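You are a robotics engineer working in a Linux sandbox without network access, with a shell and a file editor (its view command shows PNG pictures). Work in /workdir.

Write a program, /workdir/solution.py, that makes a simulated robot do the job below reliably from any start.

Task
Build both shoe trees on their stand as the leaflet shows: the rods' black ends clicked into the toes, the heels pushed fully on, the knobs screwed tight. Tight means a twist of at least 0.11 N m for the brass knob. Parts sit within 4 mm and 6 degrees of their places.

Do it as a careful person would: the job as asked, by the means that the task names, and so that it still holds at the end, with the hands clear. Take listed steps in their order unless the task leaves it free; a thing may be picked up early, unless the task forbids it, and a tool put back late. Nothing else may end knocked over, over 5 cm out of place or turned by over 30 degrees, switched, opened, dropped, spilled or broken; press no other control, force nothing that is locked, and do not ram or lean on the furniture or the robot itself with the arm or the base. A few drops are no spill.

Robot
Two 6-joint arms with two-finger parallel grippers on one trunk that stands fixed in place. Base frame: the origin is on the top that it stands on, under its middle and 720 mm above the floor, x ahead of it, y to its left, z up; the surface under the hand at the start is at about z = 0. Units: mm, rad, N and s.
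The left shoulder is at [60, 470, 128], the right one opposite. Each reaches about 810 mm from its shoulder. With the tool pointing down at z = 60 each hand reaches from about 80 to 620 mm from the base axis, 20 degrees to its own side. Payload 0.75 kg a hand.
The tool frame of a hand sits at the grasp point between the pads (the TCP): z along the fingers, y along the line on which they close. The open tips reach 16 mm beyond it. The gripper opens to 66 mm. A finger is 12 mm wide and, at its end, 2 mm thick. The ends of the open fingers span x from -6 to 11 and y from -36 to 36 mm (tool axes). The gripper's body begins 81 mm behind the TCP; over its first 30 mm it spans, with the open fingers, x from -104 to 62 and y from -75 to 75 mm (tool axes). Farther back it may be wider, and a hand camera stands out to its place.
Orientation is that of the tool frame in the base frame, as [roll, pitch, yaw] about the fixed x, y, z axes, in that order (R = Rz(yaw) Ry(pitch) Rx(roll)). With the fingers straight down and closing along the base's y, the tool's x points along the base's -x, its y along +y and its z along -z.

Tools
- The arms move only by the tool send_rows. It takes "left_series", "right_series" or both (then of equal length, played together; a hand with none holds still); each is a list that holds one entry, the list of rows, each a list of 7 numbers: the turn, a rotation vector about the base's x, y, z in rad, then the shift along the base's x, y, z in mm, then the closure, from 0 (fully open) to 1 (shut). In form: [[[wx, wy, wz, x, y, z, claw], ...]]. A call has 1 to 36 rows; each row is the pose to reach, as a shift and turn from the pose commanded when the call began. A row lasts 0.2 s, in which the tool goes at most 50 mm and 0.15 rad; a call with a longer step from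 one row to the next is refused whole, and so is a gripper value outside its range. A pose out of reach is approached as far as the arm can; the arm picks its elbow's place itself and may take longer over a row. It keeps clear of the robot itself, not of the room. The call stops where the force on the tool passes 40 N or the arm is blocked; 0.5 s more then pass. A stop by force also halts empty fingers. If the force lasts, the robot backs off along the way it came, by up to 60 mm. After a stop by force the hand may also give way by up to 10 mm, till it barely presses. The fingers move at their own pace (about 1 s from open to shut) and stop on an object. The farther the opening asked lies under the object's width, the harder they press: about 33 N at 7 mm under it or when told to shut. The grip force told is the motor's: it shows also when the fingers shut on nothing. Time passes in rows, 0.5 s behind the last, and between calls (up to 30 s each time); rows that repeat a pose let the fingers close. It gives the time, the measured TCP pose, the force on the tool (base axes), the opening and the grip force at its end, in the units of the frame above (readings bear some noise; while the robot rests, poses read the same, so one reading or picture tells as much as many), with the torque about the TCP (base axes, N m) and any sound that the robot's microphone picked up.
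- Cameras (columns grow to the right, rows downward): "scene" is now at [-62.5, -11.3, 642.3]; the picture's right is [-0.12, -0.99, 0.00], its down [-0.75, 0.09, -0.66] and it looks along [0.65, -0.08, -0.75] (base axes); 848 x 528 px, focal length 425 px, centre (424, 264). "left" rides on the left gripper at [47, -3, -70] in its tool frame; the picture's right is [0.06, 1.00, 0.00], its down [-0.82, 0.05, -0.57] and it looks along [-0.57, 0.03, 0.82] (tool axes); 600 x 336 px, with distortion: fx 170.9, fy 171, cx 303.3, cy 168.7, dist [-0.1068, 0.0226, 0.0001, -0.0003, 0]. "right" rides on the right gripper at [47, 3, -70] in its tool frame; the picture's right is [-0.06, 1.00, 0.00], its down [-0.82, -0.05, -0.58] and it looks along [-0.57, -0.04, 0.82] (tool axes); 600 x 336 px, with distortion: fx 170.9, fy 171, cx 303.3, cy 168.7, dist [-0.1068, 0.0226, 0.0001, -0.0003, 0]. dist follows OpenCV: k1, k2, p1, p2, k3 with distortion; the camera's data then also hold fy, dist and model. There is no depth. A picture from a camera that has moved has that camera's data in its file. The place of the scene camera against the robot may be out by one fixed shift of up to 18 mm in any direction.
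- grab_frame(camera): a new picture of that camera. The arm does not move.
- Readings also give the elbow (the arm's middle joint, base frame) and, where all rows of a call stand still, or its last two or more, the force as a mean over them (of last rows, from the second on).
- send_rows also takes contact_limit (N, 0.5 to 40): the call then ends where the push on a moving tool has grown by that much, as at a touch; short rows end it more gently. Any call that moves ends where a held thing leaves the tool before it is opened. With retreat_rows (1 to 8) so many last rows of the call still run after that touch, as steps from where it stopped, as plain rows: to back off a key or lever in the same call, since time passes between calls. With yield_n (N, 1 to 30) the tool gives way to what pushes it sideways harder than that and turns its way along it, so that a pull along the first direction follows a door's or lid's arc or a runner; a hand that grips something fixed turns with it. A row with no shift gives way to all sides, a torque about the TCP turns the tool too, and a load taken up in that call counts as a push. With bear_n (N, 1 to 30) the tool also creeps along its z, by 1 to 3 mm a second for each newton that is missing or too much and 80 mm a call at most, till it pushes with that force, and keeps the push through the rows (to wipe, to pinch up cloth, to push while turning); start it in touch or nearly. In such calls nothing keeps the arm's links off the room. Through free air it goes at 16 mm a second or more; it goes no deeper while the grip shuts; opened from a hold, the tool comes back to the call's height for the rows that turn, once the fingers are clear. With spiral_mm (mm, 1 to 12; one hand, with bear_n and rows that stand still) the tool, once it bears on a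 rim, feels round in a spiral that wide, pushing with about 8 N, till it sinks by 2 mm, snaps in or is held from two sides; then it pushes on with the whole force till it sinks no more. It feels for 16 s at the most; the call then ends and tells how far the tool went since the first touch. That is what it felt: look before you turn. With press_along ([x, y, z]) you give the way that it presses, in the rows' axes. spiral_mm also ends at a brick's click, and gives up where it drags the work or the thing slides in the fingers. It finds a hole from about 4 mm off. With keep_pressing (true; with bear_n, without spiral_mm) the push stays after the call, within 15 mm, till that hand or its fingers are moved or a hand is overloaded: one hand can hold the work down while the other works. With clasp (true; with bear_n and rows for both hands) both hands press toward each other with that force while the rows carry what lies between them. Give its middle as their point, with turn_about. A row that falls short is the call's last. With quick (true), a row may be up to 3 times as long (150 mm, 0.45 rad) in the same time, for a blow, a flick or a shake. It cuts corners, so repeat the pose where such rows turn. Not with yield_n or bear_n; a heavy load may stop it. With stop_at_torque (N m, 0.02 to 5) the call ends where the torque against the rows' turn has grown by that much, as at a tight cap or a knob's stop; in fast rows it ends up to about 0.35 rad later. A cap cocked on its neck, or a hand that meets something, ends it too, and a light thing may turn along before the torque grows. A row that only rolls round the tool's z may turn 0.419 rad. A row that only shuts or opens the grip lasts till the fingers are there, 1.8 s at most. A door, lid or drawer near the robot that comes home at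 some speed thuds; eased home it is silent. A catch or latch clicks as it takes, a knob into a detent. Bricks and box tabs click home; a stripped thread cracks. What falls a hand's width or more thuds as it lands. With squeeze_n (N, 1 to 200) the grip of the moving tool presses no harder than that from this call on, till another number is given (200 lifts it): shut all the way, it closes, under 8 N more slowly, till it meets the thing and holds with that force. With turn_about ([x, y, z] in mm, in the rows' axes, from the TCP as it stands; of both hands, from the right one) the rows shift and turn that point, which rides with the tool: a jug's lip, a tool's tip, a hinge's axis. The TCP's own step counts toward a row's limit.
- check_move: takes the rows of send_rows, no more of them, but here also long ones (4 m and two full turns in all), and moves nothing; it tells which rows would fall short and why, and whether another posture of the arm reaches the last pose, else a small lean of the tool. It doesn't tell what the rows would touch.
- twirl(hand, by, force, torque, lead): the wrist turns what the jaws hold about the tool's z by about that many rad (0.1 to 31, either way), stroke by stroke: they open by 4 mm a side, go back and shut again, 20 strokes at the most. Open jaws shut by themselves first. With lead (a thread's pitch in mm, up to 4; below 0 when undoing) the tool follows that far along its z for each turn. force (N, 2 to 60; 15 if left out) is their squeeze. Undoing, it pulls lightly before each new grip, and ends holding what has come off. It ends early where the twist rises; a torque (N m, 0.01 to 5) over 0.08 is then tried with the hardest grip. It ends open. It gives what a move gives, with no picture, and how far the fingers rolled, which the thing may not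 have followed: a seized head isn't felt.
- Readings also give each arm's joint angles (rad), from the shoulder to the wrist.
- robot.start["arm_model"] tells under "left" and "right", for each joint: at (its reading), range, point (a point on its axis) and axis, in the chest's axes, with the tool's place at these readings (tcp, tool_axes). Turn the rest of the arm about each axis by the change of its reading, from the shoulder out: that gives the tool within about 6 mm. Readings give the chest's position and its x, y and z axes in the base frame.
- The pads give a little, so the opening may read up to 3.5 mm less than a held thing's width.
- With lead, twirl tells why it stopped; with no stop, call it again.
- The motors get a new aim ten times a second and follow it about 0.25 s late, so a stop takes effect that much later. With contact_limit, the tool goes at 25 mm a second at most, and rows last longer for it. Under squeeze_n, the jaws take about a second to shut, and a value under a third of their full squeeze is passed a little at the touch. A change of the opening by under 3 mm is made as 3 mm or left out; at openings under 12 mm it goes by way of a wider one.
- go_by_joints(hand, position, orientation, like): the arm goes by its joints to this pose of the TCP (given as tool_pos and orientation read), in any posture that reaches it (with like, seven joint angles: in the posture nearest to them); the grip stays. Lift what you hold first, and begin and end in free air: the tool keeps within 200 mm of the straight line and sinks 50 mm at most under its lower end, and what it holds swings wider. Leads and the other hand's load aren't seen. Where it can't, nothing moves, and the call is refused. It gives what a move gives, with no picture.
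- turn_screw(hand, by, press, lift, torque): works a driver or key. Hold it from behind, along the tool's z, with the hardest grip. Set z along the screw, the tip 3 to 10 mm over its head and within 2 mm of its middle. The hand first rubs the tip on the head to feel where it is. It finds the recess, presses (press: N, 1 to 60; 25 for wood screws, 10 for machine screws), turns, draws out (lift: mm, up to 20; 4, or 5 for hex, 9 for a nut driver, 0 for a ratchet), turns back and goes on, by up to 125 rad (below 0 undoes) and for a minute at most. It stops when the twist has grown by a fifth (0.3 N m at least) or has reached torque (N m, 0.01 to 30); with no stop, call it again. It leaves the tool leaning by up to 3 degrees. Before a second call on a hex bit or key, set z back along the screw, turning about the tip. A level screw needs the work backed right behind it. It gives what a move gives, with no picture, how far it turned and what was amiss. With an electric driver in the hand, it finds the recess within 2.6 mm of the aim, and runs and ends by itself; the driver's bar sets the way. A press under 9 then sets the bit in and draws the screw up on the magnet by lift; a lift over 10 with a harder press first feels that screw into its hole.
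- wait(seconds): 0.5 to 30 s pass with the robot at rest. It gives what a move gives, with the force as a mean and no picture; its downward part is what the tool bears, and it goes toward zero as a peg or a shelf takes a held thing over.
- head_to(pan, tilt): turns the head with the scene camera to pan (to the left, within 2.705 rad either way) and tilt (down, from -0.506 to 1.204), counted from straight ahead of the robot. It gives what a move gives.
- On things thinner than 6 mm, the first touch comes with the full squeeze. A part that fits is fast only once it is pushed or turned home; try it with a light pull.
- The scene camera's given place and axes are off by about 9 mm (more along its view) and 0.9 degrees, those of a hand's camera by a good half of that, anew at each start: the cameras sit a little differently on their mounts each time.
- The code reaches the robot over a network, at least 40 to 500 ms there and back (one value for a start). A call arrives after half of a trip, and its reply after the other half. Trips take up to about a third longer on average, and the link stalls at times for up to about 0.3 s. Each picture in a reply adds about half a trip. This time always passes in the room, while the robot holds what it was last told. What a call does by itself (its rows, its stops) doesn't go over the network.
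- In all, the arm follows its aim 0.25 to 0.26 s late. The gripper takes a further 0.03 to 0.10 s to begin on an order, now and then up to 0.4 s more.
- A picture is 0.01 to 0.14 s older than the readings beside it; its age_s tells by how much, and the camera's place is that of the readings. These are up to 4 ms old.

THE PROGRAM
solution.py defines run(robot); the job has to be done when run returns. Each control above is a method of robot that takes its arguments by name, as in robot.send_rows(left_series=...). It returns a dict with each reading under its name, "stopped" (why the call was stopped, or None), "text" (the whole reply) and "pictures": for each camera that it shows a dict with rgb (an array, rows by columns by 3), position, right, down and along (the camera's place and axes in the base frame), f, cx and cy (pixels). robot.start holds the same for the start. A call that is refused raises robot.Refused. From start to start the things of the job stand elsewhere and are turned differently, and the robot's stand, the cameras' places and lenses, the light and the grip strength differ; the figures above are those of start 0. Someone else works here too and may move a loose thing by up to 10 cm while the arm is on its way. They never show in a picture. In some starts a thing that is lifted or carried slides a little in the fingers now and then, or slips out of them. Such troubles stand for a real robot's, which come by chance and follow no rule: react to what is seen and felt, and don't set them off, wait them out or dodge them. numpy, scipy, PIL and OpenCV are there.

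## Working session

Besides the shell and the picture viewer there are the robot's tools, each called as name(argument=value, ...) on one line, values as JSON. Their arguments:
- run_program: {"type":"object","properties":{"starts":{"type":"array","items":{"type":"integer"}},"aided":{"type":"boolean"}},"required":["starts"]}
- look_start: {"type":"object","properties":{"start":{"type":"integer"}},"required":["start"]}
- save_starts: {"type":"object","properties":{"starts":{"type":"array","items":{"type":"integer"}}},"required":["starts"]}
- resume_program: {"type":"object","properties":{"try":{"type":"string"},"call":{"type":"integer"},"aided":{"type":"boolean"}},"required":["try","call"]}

Start 0 reads:
time: 0.0
left_tool_pos: [309.8, 172.8, 296.4]
left_orientation: [3.131, -0.007, 3.14]
left_force: [0.5, 0.3, 0.8]
left_torque: [0.04, -0.01, -0.01]
left_finger_gap: 66.1
left_grip_force: 0.0
left_joint angles: [0.873, 0.143, 0.0, 1.161, 0.0, 1.852, 0.871]
left_elbow: [125.1, 392.0, 417.1]
right_tool_pos: [280.8, -73.0, 255.6]
right_orientation: [-3.131, -0.007, -3.14]
right_force: [-0.4, -0.3, -0.9]
right_torque: [0.04, -0.03, 0.0]
right_finger_gap: 66.1
right_grip_force: 0.1
right_joint angles: [1.063, 0.374, 0.0, 0.962, 0.002, 1.819, 1.061]
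right_elbow: [140.0, -326.0, 386.1]
chest position: [-0.0, 0.1, 128.1]
chest axes: [[1.0, -0.0002, 0.0], [0.0002, 1.0, 0.0], [0.0, 0.0, 1.0]]
head pan, tilt: [-0.117, 0.855]
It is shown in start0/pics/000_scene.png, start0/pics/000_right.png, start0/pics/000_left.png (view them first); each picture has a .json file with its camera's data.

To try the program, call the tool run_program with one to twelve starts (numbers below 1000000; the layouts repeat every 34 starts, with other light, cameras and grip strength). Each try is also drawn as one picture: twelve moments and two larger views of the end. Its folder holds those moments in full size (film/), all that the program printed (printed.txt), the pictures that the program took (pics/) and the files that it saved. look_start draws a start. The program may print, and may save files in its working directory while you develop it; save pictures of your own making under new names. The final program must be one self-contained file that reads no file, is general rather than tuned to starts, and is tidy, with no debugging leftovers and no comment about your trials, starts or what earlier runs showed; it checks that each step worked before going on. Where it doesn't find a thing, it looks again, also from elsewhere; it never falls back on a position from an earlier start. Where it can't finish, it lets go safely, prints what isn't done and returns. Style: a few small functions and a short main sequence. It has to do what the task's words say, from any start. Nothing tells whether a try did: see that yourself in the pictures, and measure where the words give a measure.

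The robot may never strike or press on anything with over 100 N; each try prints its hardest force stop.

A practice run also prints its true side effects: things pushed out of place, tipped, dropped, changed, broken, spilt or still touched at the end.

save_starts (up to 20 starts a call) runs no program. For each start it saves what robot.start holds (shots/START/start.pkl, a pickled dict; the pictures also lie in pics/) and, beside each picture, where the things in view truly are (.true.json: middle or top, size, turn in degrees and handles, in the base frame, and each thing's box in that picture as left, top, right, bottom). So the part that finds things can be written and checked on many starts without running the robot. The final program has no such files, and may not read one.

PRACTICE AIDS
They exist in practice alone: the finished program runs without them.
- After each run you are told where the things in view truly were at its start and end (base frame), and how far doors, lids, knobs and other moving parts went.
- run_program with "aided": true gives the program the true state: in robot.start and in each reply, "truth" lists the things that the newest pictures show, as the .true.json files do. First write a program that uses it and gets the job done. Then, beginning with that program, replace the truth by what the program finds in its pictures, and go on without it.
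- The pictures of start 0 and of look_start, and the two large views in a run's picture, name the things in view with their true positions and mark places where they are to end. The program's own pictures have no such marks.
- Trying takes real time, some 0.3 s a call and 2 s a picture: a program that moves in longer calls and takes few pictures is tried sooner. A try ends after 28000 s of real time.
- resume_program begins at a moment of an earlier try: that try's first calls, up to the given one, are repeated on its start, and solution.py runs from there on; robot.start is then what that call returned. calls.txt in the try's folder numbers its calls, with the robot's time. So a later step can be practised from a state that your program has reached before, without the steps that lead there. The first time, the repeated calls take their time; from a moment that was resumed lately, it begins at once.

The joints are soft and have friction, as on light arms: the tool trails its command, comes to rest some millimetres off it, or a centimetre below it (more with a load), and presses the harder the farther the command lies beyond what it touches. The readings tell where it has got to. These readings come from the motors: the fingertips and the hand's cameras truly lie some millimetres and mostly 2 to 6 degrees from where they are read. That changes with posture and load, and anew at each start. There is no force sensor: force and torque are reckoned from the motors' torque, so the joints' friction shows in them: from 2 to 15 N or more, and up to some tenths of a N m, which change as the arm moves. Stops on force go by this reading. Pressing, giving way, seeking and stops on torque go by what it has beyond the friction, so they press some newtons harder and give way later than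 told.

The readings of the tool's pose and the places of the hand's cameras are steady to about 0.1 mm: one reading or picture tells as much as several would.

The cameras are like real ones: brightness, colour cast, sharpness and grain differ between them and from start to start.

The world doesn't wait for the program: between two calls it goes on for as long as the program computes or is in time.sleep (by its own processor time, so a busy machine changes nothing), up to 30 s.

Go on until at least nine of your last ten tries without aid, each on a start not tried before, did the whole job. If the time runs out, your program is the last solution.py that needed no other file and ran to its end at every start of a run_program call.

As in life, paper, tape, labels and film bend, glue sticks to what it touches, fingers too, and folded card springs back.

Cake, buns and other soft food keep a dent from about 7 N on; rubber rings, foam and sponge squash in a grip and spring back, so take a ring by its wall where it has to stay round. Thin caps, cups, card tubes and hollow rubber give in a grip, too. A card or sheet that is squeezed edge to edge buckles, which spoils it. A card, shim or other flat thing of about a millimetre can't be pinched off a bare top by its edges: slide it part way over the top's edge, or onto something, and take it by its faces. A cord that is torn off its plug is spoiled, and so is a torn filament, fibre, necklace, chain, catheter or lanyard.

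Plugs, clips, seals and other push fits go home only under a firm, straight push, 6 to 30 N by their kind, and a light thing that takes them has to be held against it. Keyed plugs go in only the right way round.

```bash
cd /workdir; ls -laR . | head -50; cat start0/pics/*.json; nproc; free -g; python3 -V
```

```text
.:
total 16
drwxr-xr-x  4 agent agent 4096 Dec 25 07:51 .
drwxr-xr-x 22 root  root  4096 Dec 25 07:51 ..
drwxr-xr-x  2 agent agent 4096 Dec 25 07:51 pics
drwxr-xr-x  3 agent agent 4096 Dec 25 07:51 start0

./pics:
total 8
drwxr-xr-x 2 agent agent 4096 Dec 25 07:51 .
drwxr-xr-x 4 agent agent 4096 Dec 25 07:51 ..

./start0:
total 12
drwxr-xr-x 3 agent agent 4096 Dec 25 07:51 .
drwxr-xr-x 4 agent agent 4096 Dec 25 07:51 ..
drwxr-xr-x 2 agent agent 4096 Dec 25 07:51 pics

./start0/pics:
total 1248
drwxr-xr-x 2 agent agent   4096 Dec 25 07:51 .
drwxr-xr-x 3 agent agent   4096 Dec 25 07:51 ..
-rw-r--r-- 1 agent agent    274 Jan  1  1970 000_left.json
-rw-r--r-- 1 agent agent 300921 Jan  1  1970 000_left.png
-rw-r--r-- 1 agent agent    276 Jan  1  1970 000_right.json
-rw-r--r-- 1 agent agent 268336 Jan  1  1970 000_right.png
-rw-r--r-- 1 agent agent    195 Jan  1  1970 000_scene.json
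-rw-r--r-- 1 agent agent 680370 Jan  1  1970 000_scene.png
{"position": [263.0, 169.3, 367.4], "right": [-0.0572, 0.9983, 0.0088], "down": [0.8214, 0.0421, 0.5687], "along": [0.5674, 0.0399, -0.8224], "f": 170.9, "cx": 303.3, "cy": 168.7, "fy": 171.0, "dist": [-0.1068, 0.0226, 0.0001, -0.0003, 0], "model": "radial", "age_s": 0.026}{"position": [233.8, -68.5, 326.2], "right": [0.0597, 0.9981, -0.0127], "down": [0.8209, -0.0419, 0.5695], "along": [0.5679, -0.0443, -0.8219], "f": 170.9, "cx": 303.3, "cy": 168.7, "fy": 171.0, "dist": [-0.1068, 0.0226, 0.0001, -0.0003, 0], "model": "radial", "age_s": 0.046}{"position": [-62.5, -11.3, 642.3], "right": [-0.1161, -0.9932, 0.0], "down": [-0.7493, 0.0876, -0.6565], "along": [0.652, -0.0762, -0.7544], "f": 424.8, "cx": 424.0, "cy": 264.0, "age_s": 0.029}2
               total        used        free      shared  buff/cache   available
Mem:               3           0           3           0           0           3
Swap:              0           0           0
Python 3.13.15
```

View /workdir/start0/pics/000_scene.png

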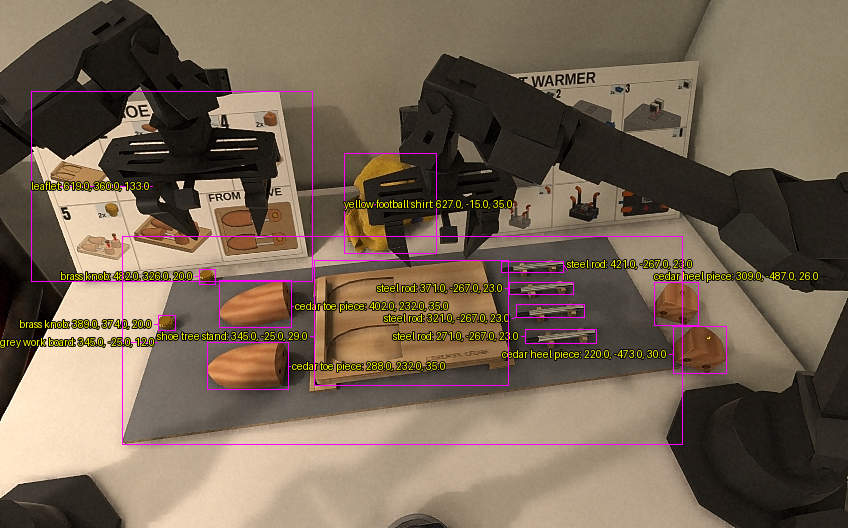

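View /workdir/start0/pics/000_right.png

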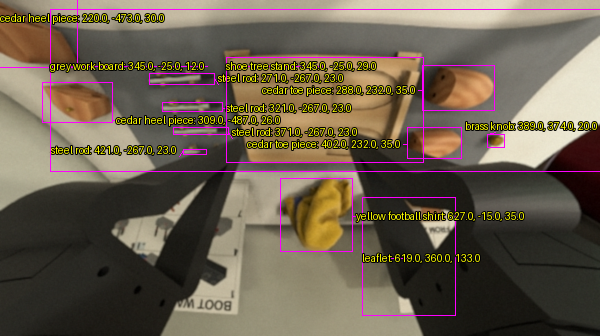

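View /workdir/start0/pics/000_left.png

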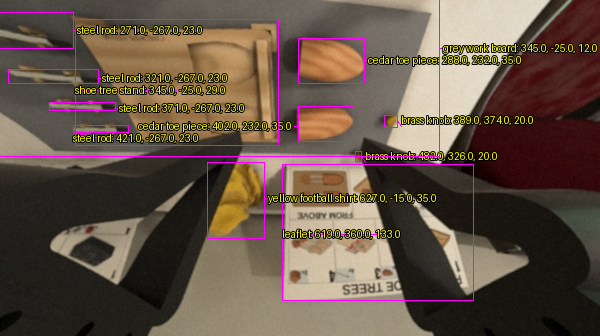

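save_starts(starts=[0,1,2,3,4,5,6,7,8,9,10,11,12,13,14,15,16,17,18,19])

```text
shots/0: start.pkl, pics/000_scene.true.json, pics/000_right.true.json, pics/000_left.true.json
shots/1: start.pkl, pics/000_scene.true.json, pics/000_right.true.json, pics/000_left.true.json
shots/2: start.pkl, pics/000_scene.true.json, pics/000_right.true.json, pics/000_left.true.json
shots/3: start.pkl, pics/000_scene.true.json, pics/000_right.true.json, pics/000_left.true.json
shots/4: start.pkl, pics/000_scene.true.json, pics/000_right.true.json, pics/000_left.true.json
shots/5: start.pkl, pics/000_scene.true.json, pics/000_right.true.json, pics/000_left.true.json
shots/6: start.pkl, pics/000_scene.true.json, pics/000_right.true.json, pics/000_left.true.json
shots/7: start.pkl, pics/000_scene.true.json, pics/000_right.true.json, pics/000_left.true.json
shots/8: start.pkl, pics/000_scene.true.json, pics/000_right.true.json, pics/000_left.true.json
shots/9: start.pkl, pics/000_scene.true.json, pics/000_right.true.json, pics/000_left.true.json
shots/10: start.pkl, pics/000_scene.true.json, pics/000_right.true.json, pics/000_left.true.json
shots/11: start.pkl, pics/000_scene.true.json, pics/000_right.true.json, pics/000_left.true.json
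shots/12: start.pkl, pics/000_scene.true.json, pics/000_right.true.json, pics/000_left.true.json
shots/13: start.pkl, pics/000_scene.true.json, pics/000_right.true.json, pics/000_left.true.json
shots/14: start.pkl, pics/000_scene.true.json, pics/000_right.true.json, pics/000_left.true.json
shots/15: start.pkl, pics/000_scene.true.json, pics/000_right.true.json, pics/000_left.true.json
shots/16: start.pkl, pics/000_scene.true.json, pics/000_right.true.json, pics/000_left.true.json
shots/17: start.pkl, pics/000_scene.true.json, pics/000_right.true.json, pics/000_left.true.json
shots/18: start.pkl, pics/000_scene.true.json, pics/000_right.true.json, pics/000_left.true.json
shots/19: start.pkl, pics/000_scene.true.json, pics/000_right.true.json, pics/000_left.true.json
```

save_starts(starts=[20,21,22,23,24,25,26,27,28,29,30,31,32,33])

```text
shots/20: start.pkl, pics/000_scene.true.json, pics/000_right.true.json, pics/000_left.true.json
shots/21: start.pkl, pics/000_scene.true.json, pics/000_right.true.json, pics/000_left.true.json
shots/22: start.pkl, pics/000_scene.true.json, pics/000_right.true.json, pics/000_left.true.json
shots/23: start.pkl, pics/000_scene.true.json, pics/000_right.true.json, pics/000_left.true.json
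shots/24: start.pkl, pics/000_scene.true.json, pics/000_right.true.json, pics/000_left.true.json
shots/25: start.pkl, pics/000_scene.true.json, pics/000_right.true.json, pics/000_left.true.json
shots/26: start.pkl, pics/000_scene.true.json, pics/000_right.true.json, pics/000_left.true.json
shots/27: start.pkl, pics/000_scene.true.json, pics/000_right.true.json, pics/000_left.true.json
shots/28: start.pkl, pics/000_scene.true.json, pics/000_right.true.json, pics/000_left.true.json
shots/29: start.pkl, pics/000_scene.true.json, pics/000_right.true.json, pics/000_left.true.json
shots/30: start.pkl, pics/000_scene.true.json, pics/000_right.true.json, pics/000_left.true.json
shots/31: start.pkl, pics/000_scene.true.json, pics/000_right.true.json, pics/000_left.true.json
shots/32: start.pkl, pics/000_scene.true.json, pics/000_right.true.json, pics/000_left.true.json
shots/33: start.pkl, pics/000_scene.true.json, pics/000_right.true.json, pics/000_left.true.json
```

```bash
cd /workdir; ls shots/0 shots/0/pics; cat shots/0/pics/000_scene.true.json; python3 -c "
import pickle,pprint
d=pickle.load(open('shots/0/start.pkl','rb'))
for k,v in d.items():
    if k=='pictures':
        for c,p in v.items(): print(c,{a:(b.shape if a=='rgb' else b) for a,b in p.items()})
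    else: print(k, repr(v))
"; pip list 2>/dev/null; which gcc g++ cc
```

```text
shots/0:
pics
start.pkl

shots/0/pics:
000_left.json
000_left.png
000_left.true.json
000_right.json
000_right.png
000_right.true.json
000_scene.json
000_scene.png
000_scene.true.json
{"time_s": 0.0, "things": [{"name": "cedar toe piece", "centre": [288.0, 232.0, 35.0], "size": [66.0, 52.0, 115.0], "yaw": -5.0, "tilt": 90, "foot_top_z": [9.0, 61.0], "box": [207, 342, 288, 389]}, {"name": "cedar heel piece", "centre": [220.0, -473.0, 30.0], "size": [52.0, 52.0, 52.0], "yaw": -24.0, "tilt": 10, "foot_top_z": [-2.0, 62.0], "box": [673, 326, 726, 373]}, {"name": "cedar toe piece", "centre": [402.0, 232.0, 35.0], "size": [66.0, 52.0, 115.0], "yaw": 5.0, "tilt": 90, "foot_top_z": [9.0, 61.0], "box": [219, 280, 291, 327]}, {"name": "cedar heel piece", "centre": [309.0, -487.0, 26.0], "size": [52.0, 52.0, 52.0], "yaw": -30.0, "tilt": 0, "foot_top_z": [0.0, 52.0], "box": [654, 282, 698, 325]}, {"name": "steel rod", "centre": [271.0, -267.0, 23.0], "size": [10.0, 10.0, 116.0], "yaw": 0.0, "tilt": 90, "foot_top_z": [17.0, 29.0], "box": [525, 329, 596, 343]}, {"name": "steel rod", "centre": [321.0, -267.0, 23.0], "size": [10.0, 10.0, 116.0], "yaw": 0.0, "tilt": 90, "foot_top_z": [17.0, 29.0], "box": [516, 304, 584, 317]}, {"name": "brass knob", "centre": [389.0, 374.0, 20.0], "size": [23.0, 23.0, 22.0], "yaw": -64.0, "tilt": 0, "foot_top_z": [9.0, 32.0], "box": [158, 315, 175, 330]}, {"name": "steel rod", "centre": [371.0, -267.0, 23.0], "size": [10.0, 10.0, 116.0], "yaw": 0.0, "tilt": 90, "foot_top_z": [17.0, 29.0], "box": [509, 282, 573, 294]}, {"name": "steel rod", "centre": [421.0, -267.0, 23.0], "size": [10.0, 10.0, 116.0], "yaw": 0.0, "tilt": 90, "foot_top_z": [17.0, 29.0], "box": [501, 261, 563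, 272]}, {"name": "brass knob", "centre": [482.0, 326.0, 20.0], "size": [23.0, 23.0, 22.0], "yaw": -60.0, "tilt": 0, "foot_top_z": [9.0, 32.0], "box": [199, 269, 215, 284]}, {"name": "shoe tree stand", "centre": [345.0, -25.0, 29.0], "size": [300.0, 200.0, 39.0], "yaw": -90.0, "tilt": 0, "foot_top_z": [9.0, 48.0], "box": [314, 260, 508, 385]}, {"name": "grey work board", "centre": [345.0, -25.0, 12.0], "size": [840.0, 290.0, 24.0], "yaw": -90.0, "tilt": 0, "foot_top_z": [0.0, 24.0], "box": [122, 236, 682, 444]}, {"name": "leaflet", "centre": [619.0, 360.0, 133.0], "size": [420.0, 193.0, 265.0], "yaw": -90.0, "tilt": 0, "foot_top_z": [0.0, 265.0], "box": [31, 91, 312, 281]}, {"name": "yellow football shirt", "centre": [627.0, -15.0, 35.0], "corners": [[729.0, -79.0, 8.0], [665.0, 70.0, 10.0], [518.0, 53.0, 4.0], [599.0, -115.0, 6.0]], "top_z": 127.0, "own_corners": [[546.0, -11.0, 2.0], [622.0, 8.0, 1.0], [643.0, -113.0, 1.0], [566.0, 58.0, 3.0]], "lies_open": 0.17, "neck": [719.0, -68.0, 2.0], "box": [344, 153, 436, 253]}]}stopped None
text 'time: 0.0\nleft_tool_pos: [309.8, 172.8, 296.4]\nleft_orientation: [3.131, -0.007, 3.14]\nleft_force: [0.5, 0.3, 0.8]\nleft_torque: [0.04, -0.01, -0.01]\nleft_finger_gap: 66.1\nleft_grip_force: 0.0\nleft_joint angles: [0.873, 0.143, 0.0, 1.161, 0.0, 1.852, 0.871]\nleft_elbow: [125.1, 392.0, 417.1]\nright_tool_pos: [280.8, -73.0, 255.6]\nright_orientation: [-3.131, -0.007, -3.14]\nright_force: [-0.4, -0.3, -0.9]\nright_torque: [0.04, -0.03, 0.0]\nright_finger_gap: 66.1\nright_grip_force: 0.1\nright_joint angles: [1.063, 0.374, 0.0, 0.962, 0.002, 1.819, 1.061]\nright_elbow: [140.0, -326.0, 386.1]\nchest position: [-0.0, 0.1, 128.1]\nchest axes: [[1.0, -0.0002, 0.0], [0.0002, 1.0, 0.0], [0.0, 0.0, 1.0]]\nhead pan, tilt: [-0.117, 0.855]'
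time 0.0
left_tool_pos [309.8, 172.8, 296.4]
left_orientation [3.131, -0.007, 3.14]
left_force [0.5, 0.3, 0.8]
left_torque [0.04, -0.01, -0.01]
left_finger_gap 66.1
left_grip_force 0.0
left_joint angles [0.873, 0.143, 0.0, 1.161, 0.0, 1.852, 0.871]
left_elbow [125.1, 392.0, 417.1]
right_tool_pos [280.8, -73.0, 255.6]
right_orientation [-3.131, -0.007, -3.14]
right_force [-0.4, -0.3, -0.9]
right_torque [0.04, -0.03, 0.0]
right_finger_gap 66.1
right_grip_force 0.1
right_joint angles [1.063, 0.374, 0.0, 0.962, 0.002, 1.819, 1.061]
right_elbow [140.0, -326.0, 386.1]
chest position [-0.0, 0.1, 128.1]
chest axes [[1.0, -0.0002, 0.0], [0.0002, 1.0, 0.0], [0.0, 0.0, 1.0]]
head pan, tilt [-0.117, 0.855]
scene {'position': array([-62.5, -11.3, 642.3]), 'right': array([-0.1161, -0.9932,  0.    ]), 'down': array([-0.7493,  0.0876, -0.6565]), 'along': array([ 0.652 , -0.0762, -0.7544]), 'f': 424.8, 'cx': 424.0, 'cy': 264.0, 'age_s': 0.029, 'rgb': (528, 848, 3)}
right {'position': array([233.8, -68.5, 326.2]), 'right': array([ 0.0597,  0.9981, -0.0127]), 'down': array([ 0.8209, -0.0419,  0.5695]), 'along': array([ 0.5679, -0.0443, -0.8219]), 'f': 170.9, 'cx': 303.3, 'cy': 168.7, 'fy': 171.0, 'dist': array([-1.068e-01,  2.260e-02,  1.000e-04, -3.000e-04,  0.000e+00]), 'model': 'radial', 'age_s': 0.046, 'rgb': (336, 600, 3)}
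left {'position': array([263. , 169.3, 367.4]), 'right': array([-0.0572,  0.9983,  0.0088]), 'down': array([0.8214, 0.0421, 0.5687]), 'along': array([ 0.5674,  0.0399, -0.8224]), 'f': 170.9, 'cx': 303.3, 'cy': 168.7, 'fy': 171.0, 'dist': array([-1.068e-01,  2.260e-02,  1.000e-04, -3.000e-04,  0.000e+00]), 'model': 'radial', 'age_s': 0.026, 'rgb': (336, 600, 3)}
arm_model {'left': {'at': [0.87232, 0.14242, 0.0, 1.16029, -0.00052, 1.85179, 0.87022], 'range': [[-3.05433, 3.05433], [-1.81514, 1.22173], [0.0, 0.0], [0.03491, 3.10669], [-3.05433, 3.05433], [-1.8326, 2.19911], [-3.05433, 3.05433]], 'point': [[60.0, 470.0, -48.0], [60.0, 470.0, 0.0], [60.0, 470.0, 0.0], [125.3, 392.2, 288.5], [249.3, 244.5, 341.5], [311.3, 170.7, 368.0], [310.5, 171.8, 263.3]], 'axis': [[0.0, 0.0, -1.0], [0.7659, 0.643, 0.0], [0.0, 0.0, 0.0], [0.7659, 0.643, 0.0], [-0.62, 0.7385, -0.2649], [0.7658, 0.6431, 0.0005], [0.0079, -0.0102, 0.9999]], 'slides': [False, False, False, False, False, False, False], 'tcp': [309.8, 172.7, 168.3], 'tool_axes': [[-1.0, 0.0012, 0.0071], [0.0013, 0.9999, 0.0102], [-0.0071, 0.0102, -0.9999]]}, 'right': {'at': [1.06308, 0.37402, 0.0, 0.96185, 0.00087, 1.81846, 1.06133], 'range': [[-3.05433, 3.05433], [-1.81514, 1.22173], [0.0, 0.0], [0.03491, 3.10669], [-3.05433, 3.05433], [-1.8326, 2.19911], [-3.05433, 3.05433]], 'point': [[60.0, -470.0, -48.0], [60.0, -470.0, 0.0], [60.0, -470.0, 0.0], [140.3, -325.8, 257.5], [234.8, -155.8, 304.1], [282.1, -70.8, 327.3], [281.4, -71.9, 222.6]], 'axis': [[0.0, 0.0, 1.0], [-0.8738, 0.4862, 0.0], [0.0, 0.0, 0.0], [-0.8738, 0.4862, 0.0], [0.4729, 0.8498, 0.2327], [-0.8739, 0.4861, 0.0009], [-0.007, -0.0107, -0.9999]], 'slides': [False, False, False, False, False, False, False], 'tcp': [280.8, -73.0, 127.6], 'tool_axes': [[-1.0, -0.0011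, 0.0062], [-0.0012, 0.9999, -0.0107], [-0.0062, -0.0107, -0.9999]]}}which: no gcc in (/usr/local/sbin:/usr/local/bin:/usr/sbin:/usr/bin:/sbin:/bin)
which: no g++ in (/usr/local/sbin:/usr/local/bin:/usr/sbin:/usr/bin:/sbin:/bin)
which: no cc in (/usr/local/sbin:/usr/local/bin:/usr/sbin:/usr/bin:/sbin:/bin)
```

```bash
cd /workdir; python3 -c "
import numpy, scipy, cv2, PIL; print(numpy.__version__, scipy.__version__, cv2.__version__, PIL.__version__)
import importlib
for m in ['matplotlib','torch','sklearn','numba','skimage','mujoco']:
    try: importlib.import_module(m); print(m,'yes')
    except Exception as e: print(m,'no')
"
python3 - <<'E'
import json,pickle
for s in range(34):
    t=json.load(open(f'shots/{s}/pics/000_scene.true.json'))
    d=pickle.load(open(f'shots/{s}/start.pkl','rb'))
    print('==',s,d['left_tool_pos'],d['right_tool_pos'],d['chest position'],d['head pan, tilt'],d['arm_model']['left']['point'][1])
    out=[]
    for th in t['things']:
        out.append(f"{th['name'].replace('cedar ','').replace(' piece','')}{[int(v) for v in th['centre']]}y{th.get('yaw')}t{th.get('tilt')}")
    if s<12: print('   ',' '.join(out))
E
```

```text
2.3.5 1.16.1 4.12.0 12.3.0
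matplotlib no
torch no
sklearn no
numba no
skimage no
mujoco yes
== 0 [309.8, 172.8, 296.4] [280.8, -73.0, 255.6] [-0.0, 0.1, 128.1] [-0.117, 0.855] [60.0, 470.0, 0.0]
    toe[288, 232, 35]y-5.0t90 heel[220, -473, 30]y-24.0t10 toe[402, 232, 35]y5.0t90 heel[309, -487, 26]y-30.0t0 steel rod[271, -267, 23]y0.0t90 steel rod[321, -267, 23]y0.0t90 brass knob[389, 374, 20]y-64.0t0 steel rod[371, -267, 23]y0.0t90 steel rod[421, -267, 23]y0.0t90 brass knob[482, 326, 20]y-60.0t0 shoe tree stand[345, -25, 29]y-90.0t0 grey work board[345, -25, 12]y-90.0t0 leaflet[619, 360, 133]y-90.0t0 yellow football shirt[627, -15, 35]yNonetNone
== 1 [292.2, 201.2, 304.2] [397.5, -470.3, 299.2] [-0.0, 0.1, 128.0] [0.045, 1.04] [60.0, 470.0, 0.0]
    toe[288, 232, 35]y-5.0t90 heel[177, -384, 31]y-105.0t12 toe[402, 232, 35]y5.0t90 heel[268, -422, 35]y-90.0t0 steel rod[271, -267, 23]y0.0t90 steel rod[321, -267, 23]y0.0t90 brass knob[260, 334, 20]y-172.0t0 steel rod[371, -267, 23]y0.0t90 steel rod[421, -267, 23]y0.0t90 brass knob[440, 338, 20]y-80.0t0 leaflet[619, -410, 133]y-90.0t0 shoe tree stand[345, -25, 29]y-90.0t0 grey work board[345, -25, 12]y-90.0t0 leaflet[609, 354, 133]y-88.0t0
== 2 [324.6, 141.8, 228.1] [336.3, -111.8, 227.9] [-0.0, -0.1, 128.1] [-0.091, 1.077] [60.0, 470.0, 0.0]
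    toe[288, 232, 35]y-5.0t90 heel[182, -284, 31]y-129.0t13 toe[402, 232, 35]y5.0t90 heel[211, -467, 31]y-89.0t12 steel rod[271, -267, 23]y0.0t90 steel rod[321, -267, 23]y0.0t90 brass knob[383, 345, 20]y-8.0t0 steel rod[371, -267, 23]y0.0t90 steel rod[421, -267, 23]y0.0t90 brass knob[339, 371, 20]y-21.0t0 shoe tree stand[345, -25, 29]y-90.0t0 grey work board[345, -25, 12]y-90.0t0 leaflet[605, 295, 133]y-90.0t0 yellow football shirt[627, -15, 35]yNonetNone leaflet[619, -410, 133]y-90.0t0
== 3 [293.1, 199.5, 280.7] [346.2, -74.2, 226.5] [0.2, -0.1, 128.0] [-0.044, 1.035] [60.0, 470.0, 0.0]
    toe[288, 232, 35]y-5.0t90 heel[329, -439, 35]y-34.0t0 toe[402, 232, 35]y5.0t90 heel[190, -315, 34]y-52.0t13 steel rod[271, -267, 23]y0.0t90 steel rod[321, -267, 23]y0.0t90 brass knob[452, 384, 20]y151.0t0 steel rod[371, -267, 23]y0.0t90 steel rod[421, -267, 23]y0.0t90 brass knob[472, 192, 20]y44.0t0 shoe tree stand[345, -25, 29]y-90.0t0 grey work board[345, -25, 12]y-90.0t0 yellow football shirt[627, -15, 35]yNonetNone leaflet[615, 344, 133]y-88.0t0
== 4 [318.6, 155.9, 276.4] [330.9, -126.8, 265.7] [-0.1, 0.1, 128.1] [-0.106, 0.956] [60.0, 470.0, 0.0]
    toe[288, 232, 35]y-5.0t90 heel[224, -340, 35]y178.0t0 toe[402, 232, 35]y5.0t90 heel[361, -419, 35]y121.0t0 steel rod[271, -267, 23]y0.0t90 steel rod[321, -267, 23]y0.0t90 brass knob[256, 373, 20]y-116.0t0 steel rod[371, -267, 23]y0.0t90 steel rod[421, -267, 23]y0.0t90 brass knob[424, 409, 11]y89.0t0 shoe tree stand[345, -25, 29]y-90.0t0 grey work board[345, -25, 12]y-90.0t0 yellow football shirt[627, -15, 35]yNonetNone leaflet[618, 354, 133]y-89.0t0 leaflet[619, -410, 133]y-90.0t0
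== 5 [298.3, 191.6, 301.5] [351.5, -45.9, 226.3] [0.1, -0.1, 127.9] [-0.044, 1.087] [60.0, 470.0, 0.0]
    toe[288, 282, 35]y-5.0t90 heel[213, -298, 35]y92.0t0 toe[402, 282, 35]y5.0t90 heel[348, -443, 26]y151.0t0 steel rod[271, -217, 23]y0.0t90 steel rod[321, -217, 23]y0.0t90 brass knob[186, 332, 11]y-88.0t0 steel rod[371, -217, 23]y0.0t90 steel rod[421, -217, 23]y0.0t90 brass knob[468, 415, 20]y-33.0t0 shoe tree stand[345, 25, 29]y-90.0t0 grey work board[345, 25, 12]y-90.0t0 yellow football shirt[627, 35, 35]yNonetNone leaflet[616, 398, 133]y-90.0t0 leaflet[619, -360, 133]y-90.0t0
== 6 [313.9, 163.8, 228.1] [396.0, -470.7, 221.7] [0.1, 0.1, 128.1] [-0.131, 0.956] [60.0, 470.0, 0.0]
    toe[288, 182, 35]y-5.0t90 heel[205, -418, 35]y-18.0t0 toe[402, 182, 35]y5.0t90 heel[349, -424, 35]y137.0t0 steel rod[271, -317, 23]y0.0t90 steel rod[321, -317, 23]y0.0t90 brass knob[409, 337, 20]y-131.0t0 steel rod[371, -317, 23]y0.0t90 steel rod[421, -317, 23]y0.0t90 brass knob[189, 213, 11]y138.0t0 leaflet[619, -460, 133]y-90.0t0 shoe tree stand[345, -75, 29]y-90.0t0 grey work board[345, -75, 12]y-90.0t0 leaflet[619, 283, 133]y-91.0t0 yellow football shirt[627, -65, 35]yNonetNone
== 7 [294.7, 196.2, 289.1] [335.2, -111.8, 228.1] [0.1, 0.0, 127.9] [-0.246, 0.951] [60.0, 470.0, 0.0]
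    toe[288, 232, 35]y-5.0t90 heel[233, -381, 35]y76.0t0 toe[402, 232, 35]y5.0t90 heel[413, -375, 35]y69.0t0 steel rod[271, -267, 23]y0.0t90 steel rod[321, -267, 23]y0.0t90 brass knob[461, 343, 20]y-18.0t0 steel rod[371, -267, 23]y0.0t90 steel rod[421, -267, 23]y0.0t90 brass knob[239, 358, 20]y-103.0t0 shoe tree stand[345, -25, 29]y-90.0t0 grey work board[345, -25, 12]y-90.0t0 yellow football shirt[627, -15, 35]yNonetNone leaflet[618, 351, 133]y-89.0t0 leaflet[619, -410, 133]y-90.0t0
== 8 [367.0, 201.3, 228.3] [276.1, -89.8, 278.2] [0.2, -0.1, 128.0] [-0.187, 1.047] [60.0, 470.0, 0.0]
    toe[288, 232, 35]y-5.0t90 heel[207, -300, 35]y92.0t0 toe[402, 232, 35]y5.0t90 heel[315, -483, 26]y16.0t0 steel rod[271, -267, 23]y0.0t90 steel rod[321, -267, 23]y0.0t90 brass knob[210, 362, 20]y179.0t0 steel rod[371, -267, 23]y0.0t90 steel rod[421, -267, 23]y0.0t90 brass knob[377, 407, 11]y-108.0t0 shoe tree stand[345, -25, 29]y-90.0t0 grey work board[345, -25, 12]y-90.0t0 leaflet[620, 360, 133]y-90.0t0 yellow football shirt[627, -15, 35]yNonetNone
== 9 [308.6, 173.7, 261.3] [282.3, -67.0, 274.8] [-0.1, -0.1, 128.1] [-0.26, 0.838] [60.0, 470.0, 0.0]
    toe[288, 232, 35]y-5.0t90 heel[176, -322, 31]y-47.0t9 toe[402, 232, 35]y5.0t90 heel[409, -442, 35]y57.0t0 steel rod[271, -267, 23]y0.0t90 steel rod[321, -267, 23]y0.0t90 brass knob[341, 321, 20]y-143.0t0 steel rod[371, -267, 23]y0.0t90 steel rod[421, -267, 23]y0.0t90 brass knob[460, 356, 20]y23.0t0 shoe tree stand[345, -25, 29]y-90.0t0 grey work board[345, -25, 12]y-90.0t0 leaflet[613, 354, 133]y-92.0t0 yellow football shirt[627, -15, 35]yNonetNone
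== 10 [313.6, 165.4, 228.7] [332.4, -123.1, 228.0] [-0.1, 0.1, 128.1] [-0.178, 1.047] [60.0, 470.0, 0.0]
    toe[288, 232, 35]y-5.0t90 heel[306, -475, 26]y-84.0t0 toe[402, 232, 35]y5.0t90 heel[383, -441, 35]y110.0t0 steel rod[271, -267, 23]y0.0t90 steel rod[321, -267, 23]y0.0t90 brass knob[332, 349, 20]y-64.0t0 steel rod[371, -267, 23]y0.0t90 steel rod[421, -267, 23]y0.0t90 brass knob[455, 371, 20]y99.0t0 shoe tree stand[345, -25, 29]y-90.0t0 grey work board[345, -25, 12]y-90.0t0 leaflet[612, 329, 133]y-92.0t0 yellow football shirt[627, -15, 35]yNonetNone leaflet[619, -410, 133]y-90.0t0
== 11 [306.1, 178.4, 274.4] [336.8, -110.1, 227.6] [0.0, 0.1, 128.0] [-0.154, 1.124] [60.0, 470.0, 0.0]
    toe[288, 232, 35]y-5.0t90 heel[401, -408, 35]y-177.0t0 toe[402, 232, 35]y5.0t90 heel[208, -490, 26]y-2.0t0 steel rod[271, -267, 23]y0.0t90 steel rod[321, -267, 23]y0.0t90 brass knob[240, 348, 20]y-19.0t0 steel rod[371, -267, 23]y0.0t90 steel rod[421, -267, 23]y0.0t90 brass knob[505, 176, 11]y94.0t90 shoe tree stand[345, -25, 29]y-90.0t0 grey work board[345, -25, 12]y-90.0t0 yellow football shirt[627, -15, 35]yNonetNone leaflet[619, 360, 133]y-90.0t0 leaflet[619, -410, 133]y-90.0t0
== 12 [318.8, 155.8, 278.7] [276.9, -87.6, 269.1] [0.1, -0.1, 128.0] [-0.197, 0.944] [60.0, 470.0, 0.0]
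== 13 [325.1, 141.5, 228.2] [330.3, -127.7, 273.0] [0.1, -0.0, 128.1] [-0.106, 0.929] [60.0, 470.0, 0.0]
== 14 [358.1, 217.3, 228.7] [345.8, -76.8, 226.3] [0.0, -0.1, 128.2] [-0.257, 1.077] [60.0, 470.0, 0.0]
== 15 [301.4, 186.6, 258.1] [336.8, -109.5, 227.6] [-0.0, 0.0, 128.0] [-0.099, 1.169] [60.0, 470.0, 0.0]
== 16 [307.9, 175.3, 292.3] [347.5, -70.5, 226.7] [0.0, 0.0, 128.1] [0.019, 0.869] [60.0, 470.0, 0.0]
== 17 [366.6, 202.1, 228.2] [273.2, -97.1, 276.6] [0.1, 0.0, 128.1] [-0.188, 0.876] [60.0, 470.0, 0.0]
== 18 [360.8, 212.4, 228.9] [347.0, -71.5, 227.1] [0.1, -0.0, 127.9] [0.047, 0.986] [60.0, 470.0, 0.0]
== 19 [355.9, 221.3, 228.8] [342.7, -88.9, 227.0] [0.0, -0.3, 128.0] [-0.096, 0.838] [60.0, 470.0, 0.0]
== 20 [309.8, 173.2, 250.6] [347.4, -66.7, 227.0] [0.1, 0.0, 128.1] [-0.003, 0.986] [60.0, 470.0, 0.0]
== 21 [312.9, 167.1, 255.6] [331.6, -123.7, 227.9] [0.0, -0.1, 127.9] [-0.115, 0.887] [60.0, 470.0, 0.0]
== 22 [303.9, 182.3, 278.2] [396.9, -469.7, 273.7] [0.2, -0.2, 128.1] [-0.168, 1.026] [60.0, 470.0, 0.0]
== 23 [310.6, 281.0, 314.5] [344.0, -84.8, 227.2] [-0.1, -0.1, 128.0] [0.049, 1.112] [60.0, 470.0, 0.0]
== 24 [372.9, 246.6, 228.8] [282.1, -68.4, 257.8] [0.2, 0.0, 127.9] [0.152, 0.915] [60.0, 470.0, 0.0]
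== 25 [311.5, 169.1, 287.8] [271.0, -103.0, 283.7] [-0.1, 0.1, 127.9] [0.061, 0.951] [60.0, 470.0, 0.0]
== 26 [317.6, 273.2, 303.3] [289.3, -22.4, 227.1] [0.0, 0.1, 128.1] [-0.138, 1.04] [60.0, 470.0, 0.0]
== 27 [315.8, 160.8, 228.7] [333.8, -117.8, 228.1] [-0.0, -0.0, 128.1] [-0.08, 1.023] [60.0, 470.0, 0.0]
== 28 [278.1, 220.1, 318.0] [345.9, -76.7, 226.2] [0.1, -0.1, 128.2] [0.211, 1.03] [60.0, 470.0, 0.0]
== 29 [346.7, 282.1, 292.4] [348.2, -63.9, 225.8] [-0.1, -0.1, 128.1] [-0.14, 1.016] [60.0, 470.0, 0.0]
== 30 [323.6, 145.1, 228.0] [339.8, -99.1, 227.1] [0.1, 0.0, 128.0] [-0.035, 1.03] [60.0, 470.0, 0.0]
== 31 [333.0, 121.9, 227.6] [319.9, -153.6, 228.4] [-0.1, 0.1, 128.1] [-0.15, 1.129] [60.0, 470.0, 0.0]
== 32 [327.7, 134.9, 228.2] [343.5, -86.5, 226.8] [0.1, -0.1, 127.8] [0.065, 1.126] [60.0, 470.0, 0.0]
== 33 [323.2, 145.7, 268.0] [341.5, -93.6, 227.4] [0.2, 0.1, 127.9] [-0.159, 0.874] [60.0, 470.0, 0.0]
```

```bash
cd /workdir; mkdir -p v; python3 - <<'E'
import pickle,numpy as np,cv2
ims=[pickle.load(open(f'shots/{s}/start.pkl','rb'))['pictures']['scene']['rgb'] for s in range(34)]
for k in range(0,12,6):
    g=np.vstack([np.hstack(ims[k+2*r:k+2*r+2]) for r in range(3)])
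    cv2.imwrite(f'v/sheet{k}.png',g[...,::-1])
E
```

```text
(no output)
```

View /workdir/v/sheet0.png

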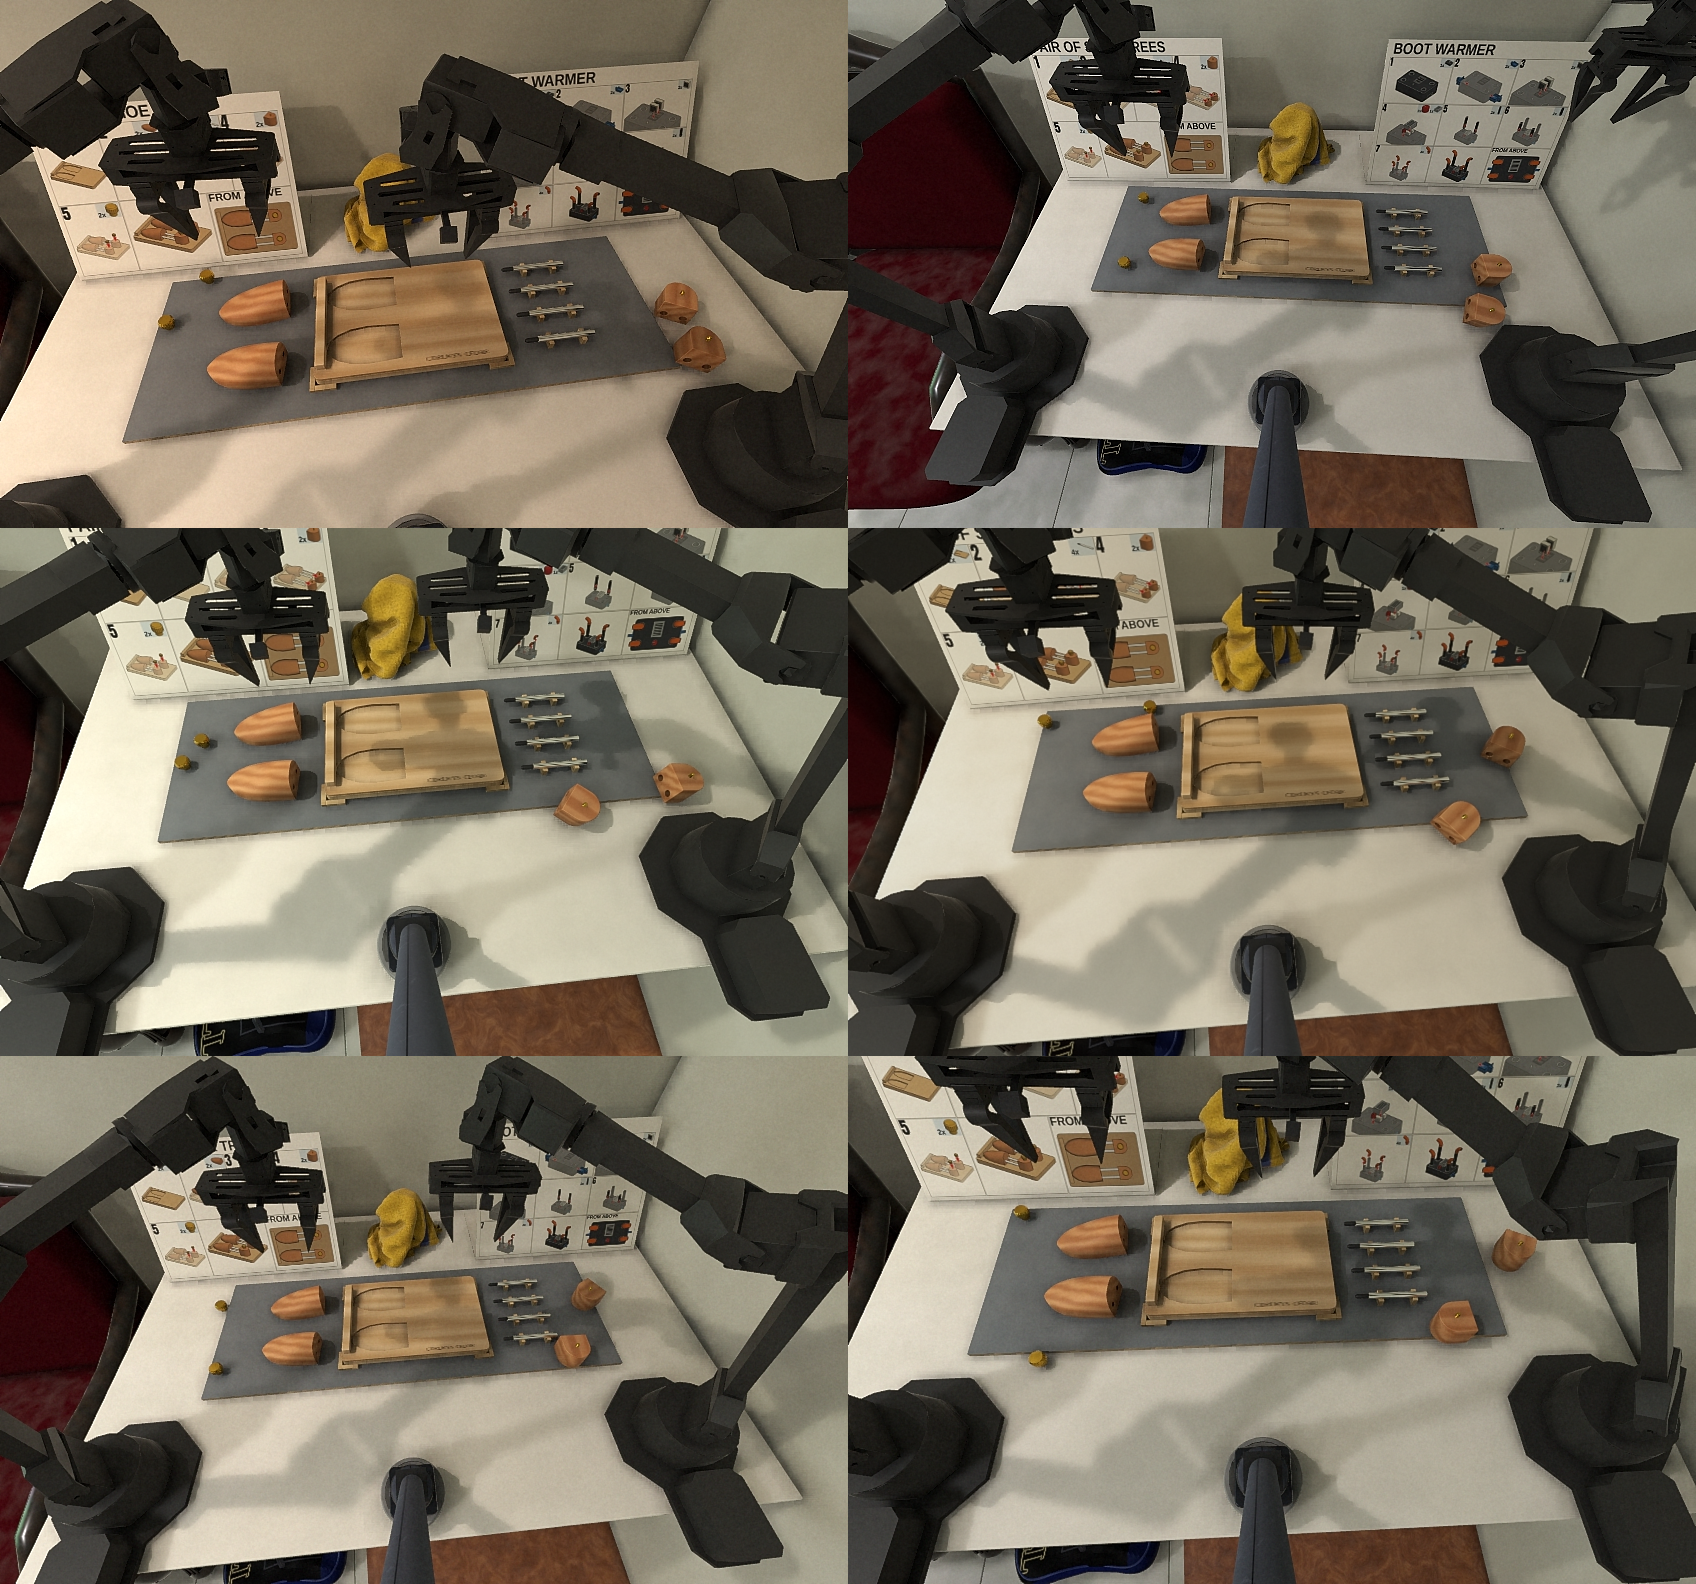

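```bash
cd /workdir; python3 - <<'E'
import json,pickle
for s in range(34):
    th={}
    for c in ['scene','left','right']:
        for t in json.load(open(f'shots/{s}/pics/000_{c}.true.json'))['things']:
            th[(t['name'],tuple(t['centre']))]=t
    d=pickle.load(open(f'shots/{s}/start.pkl','rb'))
    st=[t for t in th.values() if t['name']=='shoe tree stand'][0]
    f=lambda n:' '.join(f"({t['centre'][0]:.0f},{t['centre'][1]:.0f},{t['centre'][2]:.0f} y{t['yaw']:.0f} t{t['tilt']})" for t in th.values() if n in t['name'])
    print(s,'st',st['centre'][:2],st['yaw'],'f',d['pictures']['scene']['f'],d['pictures']['left']['f'],'H',f('heel'),'K',f('knob'), 'T',len([t for t in th.values() if 'toe' in t['name']]), set(t['name'] for t in th.values())-{'cedar toe piece','cedar heel piece','steel rod','brass knob','shoe tree stand','grey work board','leaflet','yellow football shirt'} or '')
E
```

```text
0 st [345.0, -25.0] -90.0 f 424.8 170.9 H (220,-473,30 y-24 t10) (309,-487,26 y-30 t0) K (389,374,20 y-64 t0) (482,326,20 y-60 t0) T 2 
1 st [345.0, -25.0] -90.0 f 328.1 170.9 H (177,-384,31 y-105 t12) (268,-422,35 y-90 t0) K (260,334,20 y-172 t0) (440,338,20 y-80 t0) T 2 
2 st [345.0, -25.0] -90.0 f 416.3 170.9 H (182,-284,31 y-129 t13) (211,-467,31 y-89 t12) K (383,345,20 y-8 t0) (339,371,20 y-21 t0) T 2 
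3 st [345.0, -25.0] -90.0 f 414.6 170.9 H (329,-439,35 y-34 t0) (190,-315,34 y-52 t13) K (452,384,20 y151 t0) (472,192,20 y44 t0) T 2 
4 st [345.0, -25.0] -90.0 f 330.9 170.9 H (224,-340,35 y178 t0) (361,-419,35 y121 t0) K (256,373,20 y-116 t0) (424,409,11 y89 t0) T 2 
5 st [345.0, 25.0] -90.0 f 415.8 170.9 H (213,-298,35 y92 t0) (348,-443,26 y151 t0) K (186,332,11 y-88 t0) (468,415,20 y-33 t0) T 2 
6 st [345.0, -75.0] -90.0 f 413.6 170.9 H (205,-418,35 y-18 t0) (349,-424,35 y137 t0) K (409,337,20 y-131 t0) (189,213,11 y138 t0) T 2 
7 st [345.0, -25.0] -90.0 f 316.9 170.9 H (233,-381,35 y76 t0) (413,-375,35 y69 t0) K (461,343,20 y-18 t0) (239,358,20 y-103 t0) T 2 
8 st [345.0, -25.0] -90.0 f 357.9 170.9 H (207,-300,35 y92 t0) (315,-483,26 y16 t0) K (210,362,20 y179 t0) (377,407,11 y-108 t0) T 2 
9 st [345.0, -25.0] -90.0 f 318.8 170.9 H (176,-322,31 y-47 t9) (409,-442,35 y57 t0) K (341,321,20 y-143 t0) (460,356,20 y23 t0) T 2 
10 st [345.0, -25.0] -90.0 f 424.3 170.9 H (306,-475,26 y-84 t0) (383,-441,35 y110 t0) K (332,349,20 y-64 t0) (455,371,20 y99 t0) T 2 
11 st [345.0, -25.0] -90.0 f 373.0 170.9 H (401,-408,35 y-177 t0) (208,-490,26 y-2 t0) K (240,348,20 y-19 t0) (505,176,11 y94 t90) T 2 
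12 st [345.0, -25.0] -90.0 f 378.7 170.9 H (282,-466,31 y-2 t12) (174,-294,30 y-150 t11) K (356,350,20 y-134 t0) (218,369,20 y-3 t0) T 2 
13 st [345.0, -25.0] -90.0 f 381.5 170.9 H (291,-468,32 y125 t9) (187,-381,33 y-38 t12) K (221,229,20 y-112 t0) (466,325,20 y-46 t0) T 2 
14 st [345.0, -25.0] -90.0 f 347.0 170.9 H (329,-390,35 y88 t0) (330,-488,26 y2 t0) K (347,347,20 y16 t0) (408,383,20 y-153 t0) T 2 
15 st [345.0, -25.0] -90.0 f 397.3 170.9 H (276,-458,32 y-42 t17) (378,-468,31 y-44 t12) K (355,358,20 y87 t0) (250,341,20 y-45 t0) T 2 
16 st [345.0, -25.0] -90.0 f 353.8 170.9 H (181,-321,31 y141 t13) (374,-465,31 y-14 t13) K (317,409,11 y-39 t0) (264,453,11 y19 t90) T 2 
17 st [345.0, -25.0] -90.0 f 332.0 170.9 H (201,-328,35 y-76 t0) (383,-405,35 y-170 t0) K (190,250,11 y43 t0) (478,187,20 y-156 t0) T 2 
18 st [345.0, 25.0] -90.0 f 371.6 170.9 H (211,-413,32 y80 t15) (397,-334,35 y-179 t0) K (482,281,20 y-92 t0) (251,460,11 y-163 t0) T 2 
19 st [345.0, 25.0] -90.0 f 424.5 170.9 H (341,-442,26 y-153 t0) (405,-346,35 y-90 t0) K (357,397,20 y162 t0) (469,380,20 y127 t0) T 2 
20 st [345.0, -25.0] -90.0 f 338.7 170.9 H (233,-464,31 y-67 t13) (363,-496,26 y7 t0) K (454,382,20 y122 t0) (202,312,20 y-174 t0) T 2 
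21 st [345.0, -25.0] -90.0 f 413.4 170.9 H (397,-470,31 y49 t9) (183,-296,32 y84 t13) K (286,370,20 y165 t0) (479,114,20 y-152 t0) T 2 
22 st [345.0, -25.0] -90.0 f 354.1 170.9 H (206,-477,26 y75 t0) (364,-401,35 y13 t0) K (482,362,20 y-94 t0) (209,248,20 y-68 t0) T 2 
23 st [345.0, 25.0] -90.0 f 438.1 170.9 H (181,-243,31 y118 t13) (267,-423,30 y-71 t10) K (187,337,11 y156 t0) (299,457,11 y69 t0) T 2 
24 st [345.0, -25.0] -90.0 f 358.3 170.9 H (366,-405,35 y93 t0) (215,-263,35 y-35 t0) K (250,339,20 y-26 t0) (191,250,11 y-122 t0) T 2 
25 st [345.0, -25.0] -90.0 f 417.2 170.9 H (152,-344,26 y-49 t0) (336,-417,35 y-21 t0) K (487,144,20 y-158 t0) (239,378,20 y136 t0) T 2 
26 st [345.0, 25.0] -90.0 f 341.2 170.9 H (281,-416,31 y-176 t12) (205,-274,35 y78 t0) K (394,444,20 y-1 t0) (472,459,11 y-37 t0) T 2 
27 st [345.0, -25.0] -90.0 f 404.5 170.9 H (275,-430,35 y-84 t0) (173,-311,30 y-126 t11) K (484,357,20 y-138 t0) (502,90,11 y161 t0) T 2 
28 st [345.0, 25.0] -90.0 f 353.7 170.9 H (290,-368,35 y164 t0) (176,-227,31 y92 t11) K (241,481,11 y13 t180) (211,327,20 y65 t0) T 2 
29 st [345.0, 25.0] -90.0 f 406.1 170.9 H (224,-361,35 y144 t0) (399,-408,33 y73 t13) K (433,401,20 y12 t0) (214,287,20 y-37 t0) T 2 
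30 st [345.0, -25.0] -90.0 f 394.1 170.9 H (366,-498,26 y55 t0) (215,-381,35 y150 t0) K (410,356,20 y-88 t0) (221,407,11 y24 t0) T 2 
31 st [345.0, -25.0] -90.0 f 405.6 170.9 H (354,-406,35 y-164 t0) (235,-483,26 y-166 t0) K (467,215,20 y-82 t0) (276,344,20 y25 t0) T 2 
32 st [345.0, -25.0] -90.0 f 323.1 170.9 H (213,-409,35 y-164 t0) (335,-397,35 y55 t0) K (142,267,11 y75 t90) (230,343,20 y-98 t0) T 2 
33 st [345.0, -25.0] -90.0 f 370.2 170.9 H (231,-487,26 y146 t0) (379,-474,31 y71 t11) K (217,358,20 y56 t0) (454,406,11 y159 t0) T 2 
```

look_start(start=11)

```text
time: 0.0
left_tool_pos: [306.1, 178.4, 274.4]
left_orientation: [3.133, -0.007, 3.14]
left_force: [0.2, 0.9, -0.5]
left_torque: [0.0, 0.02, 0.01]
left_finger_gap: 65.9
left_grip_force: 0.0
left_joint angles: [0.869, 0.098, 0.0, 1.295, 0.0, 1.761, 0.867]
left_elbow: [117.0, 401.9, 421.0]
right_tool_pos: [336.8, -110.1, 227.6]
right_orientation: [-3.131, -0.007, -3.14]
right_force: [0.1, -0.3, -0.3]
right_torque: [-0.01, -0.02, -0.03]
right_finger_gap: 65.9
right_grip_force: 0.1
right_joint angles: [0.916, 0.353, 0.0, 1.091, 0.0, 1.712, 0.913]
right_elbow: [156.9, -343.9, 389.2]
chest position: [0.0, 0.1, 128.0]
chest axes: [[1.0, -0.0002, 0.0], [0.0002, 1.0, 0.0], [0.0, 0.0, 1.0]]
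head pan, tilt: [-0.154, 1.124]
pictures: runs/003_start11/pics/000_scene.png, runs/003_start11/pics/000_right.png, runs/003_start11/pics/000_left.png
```

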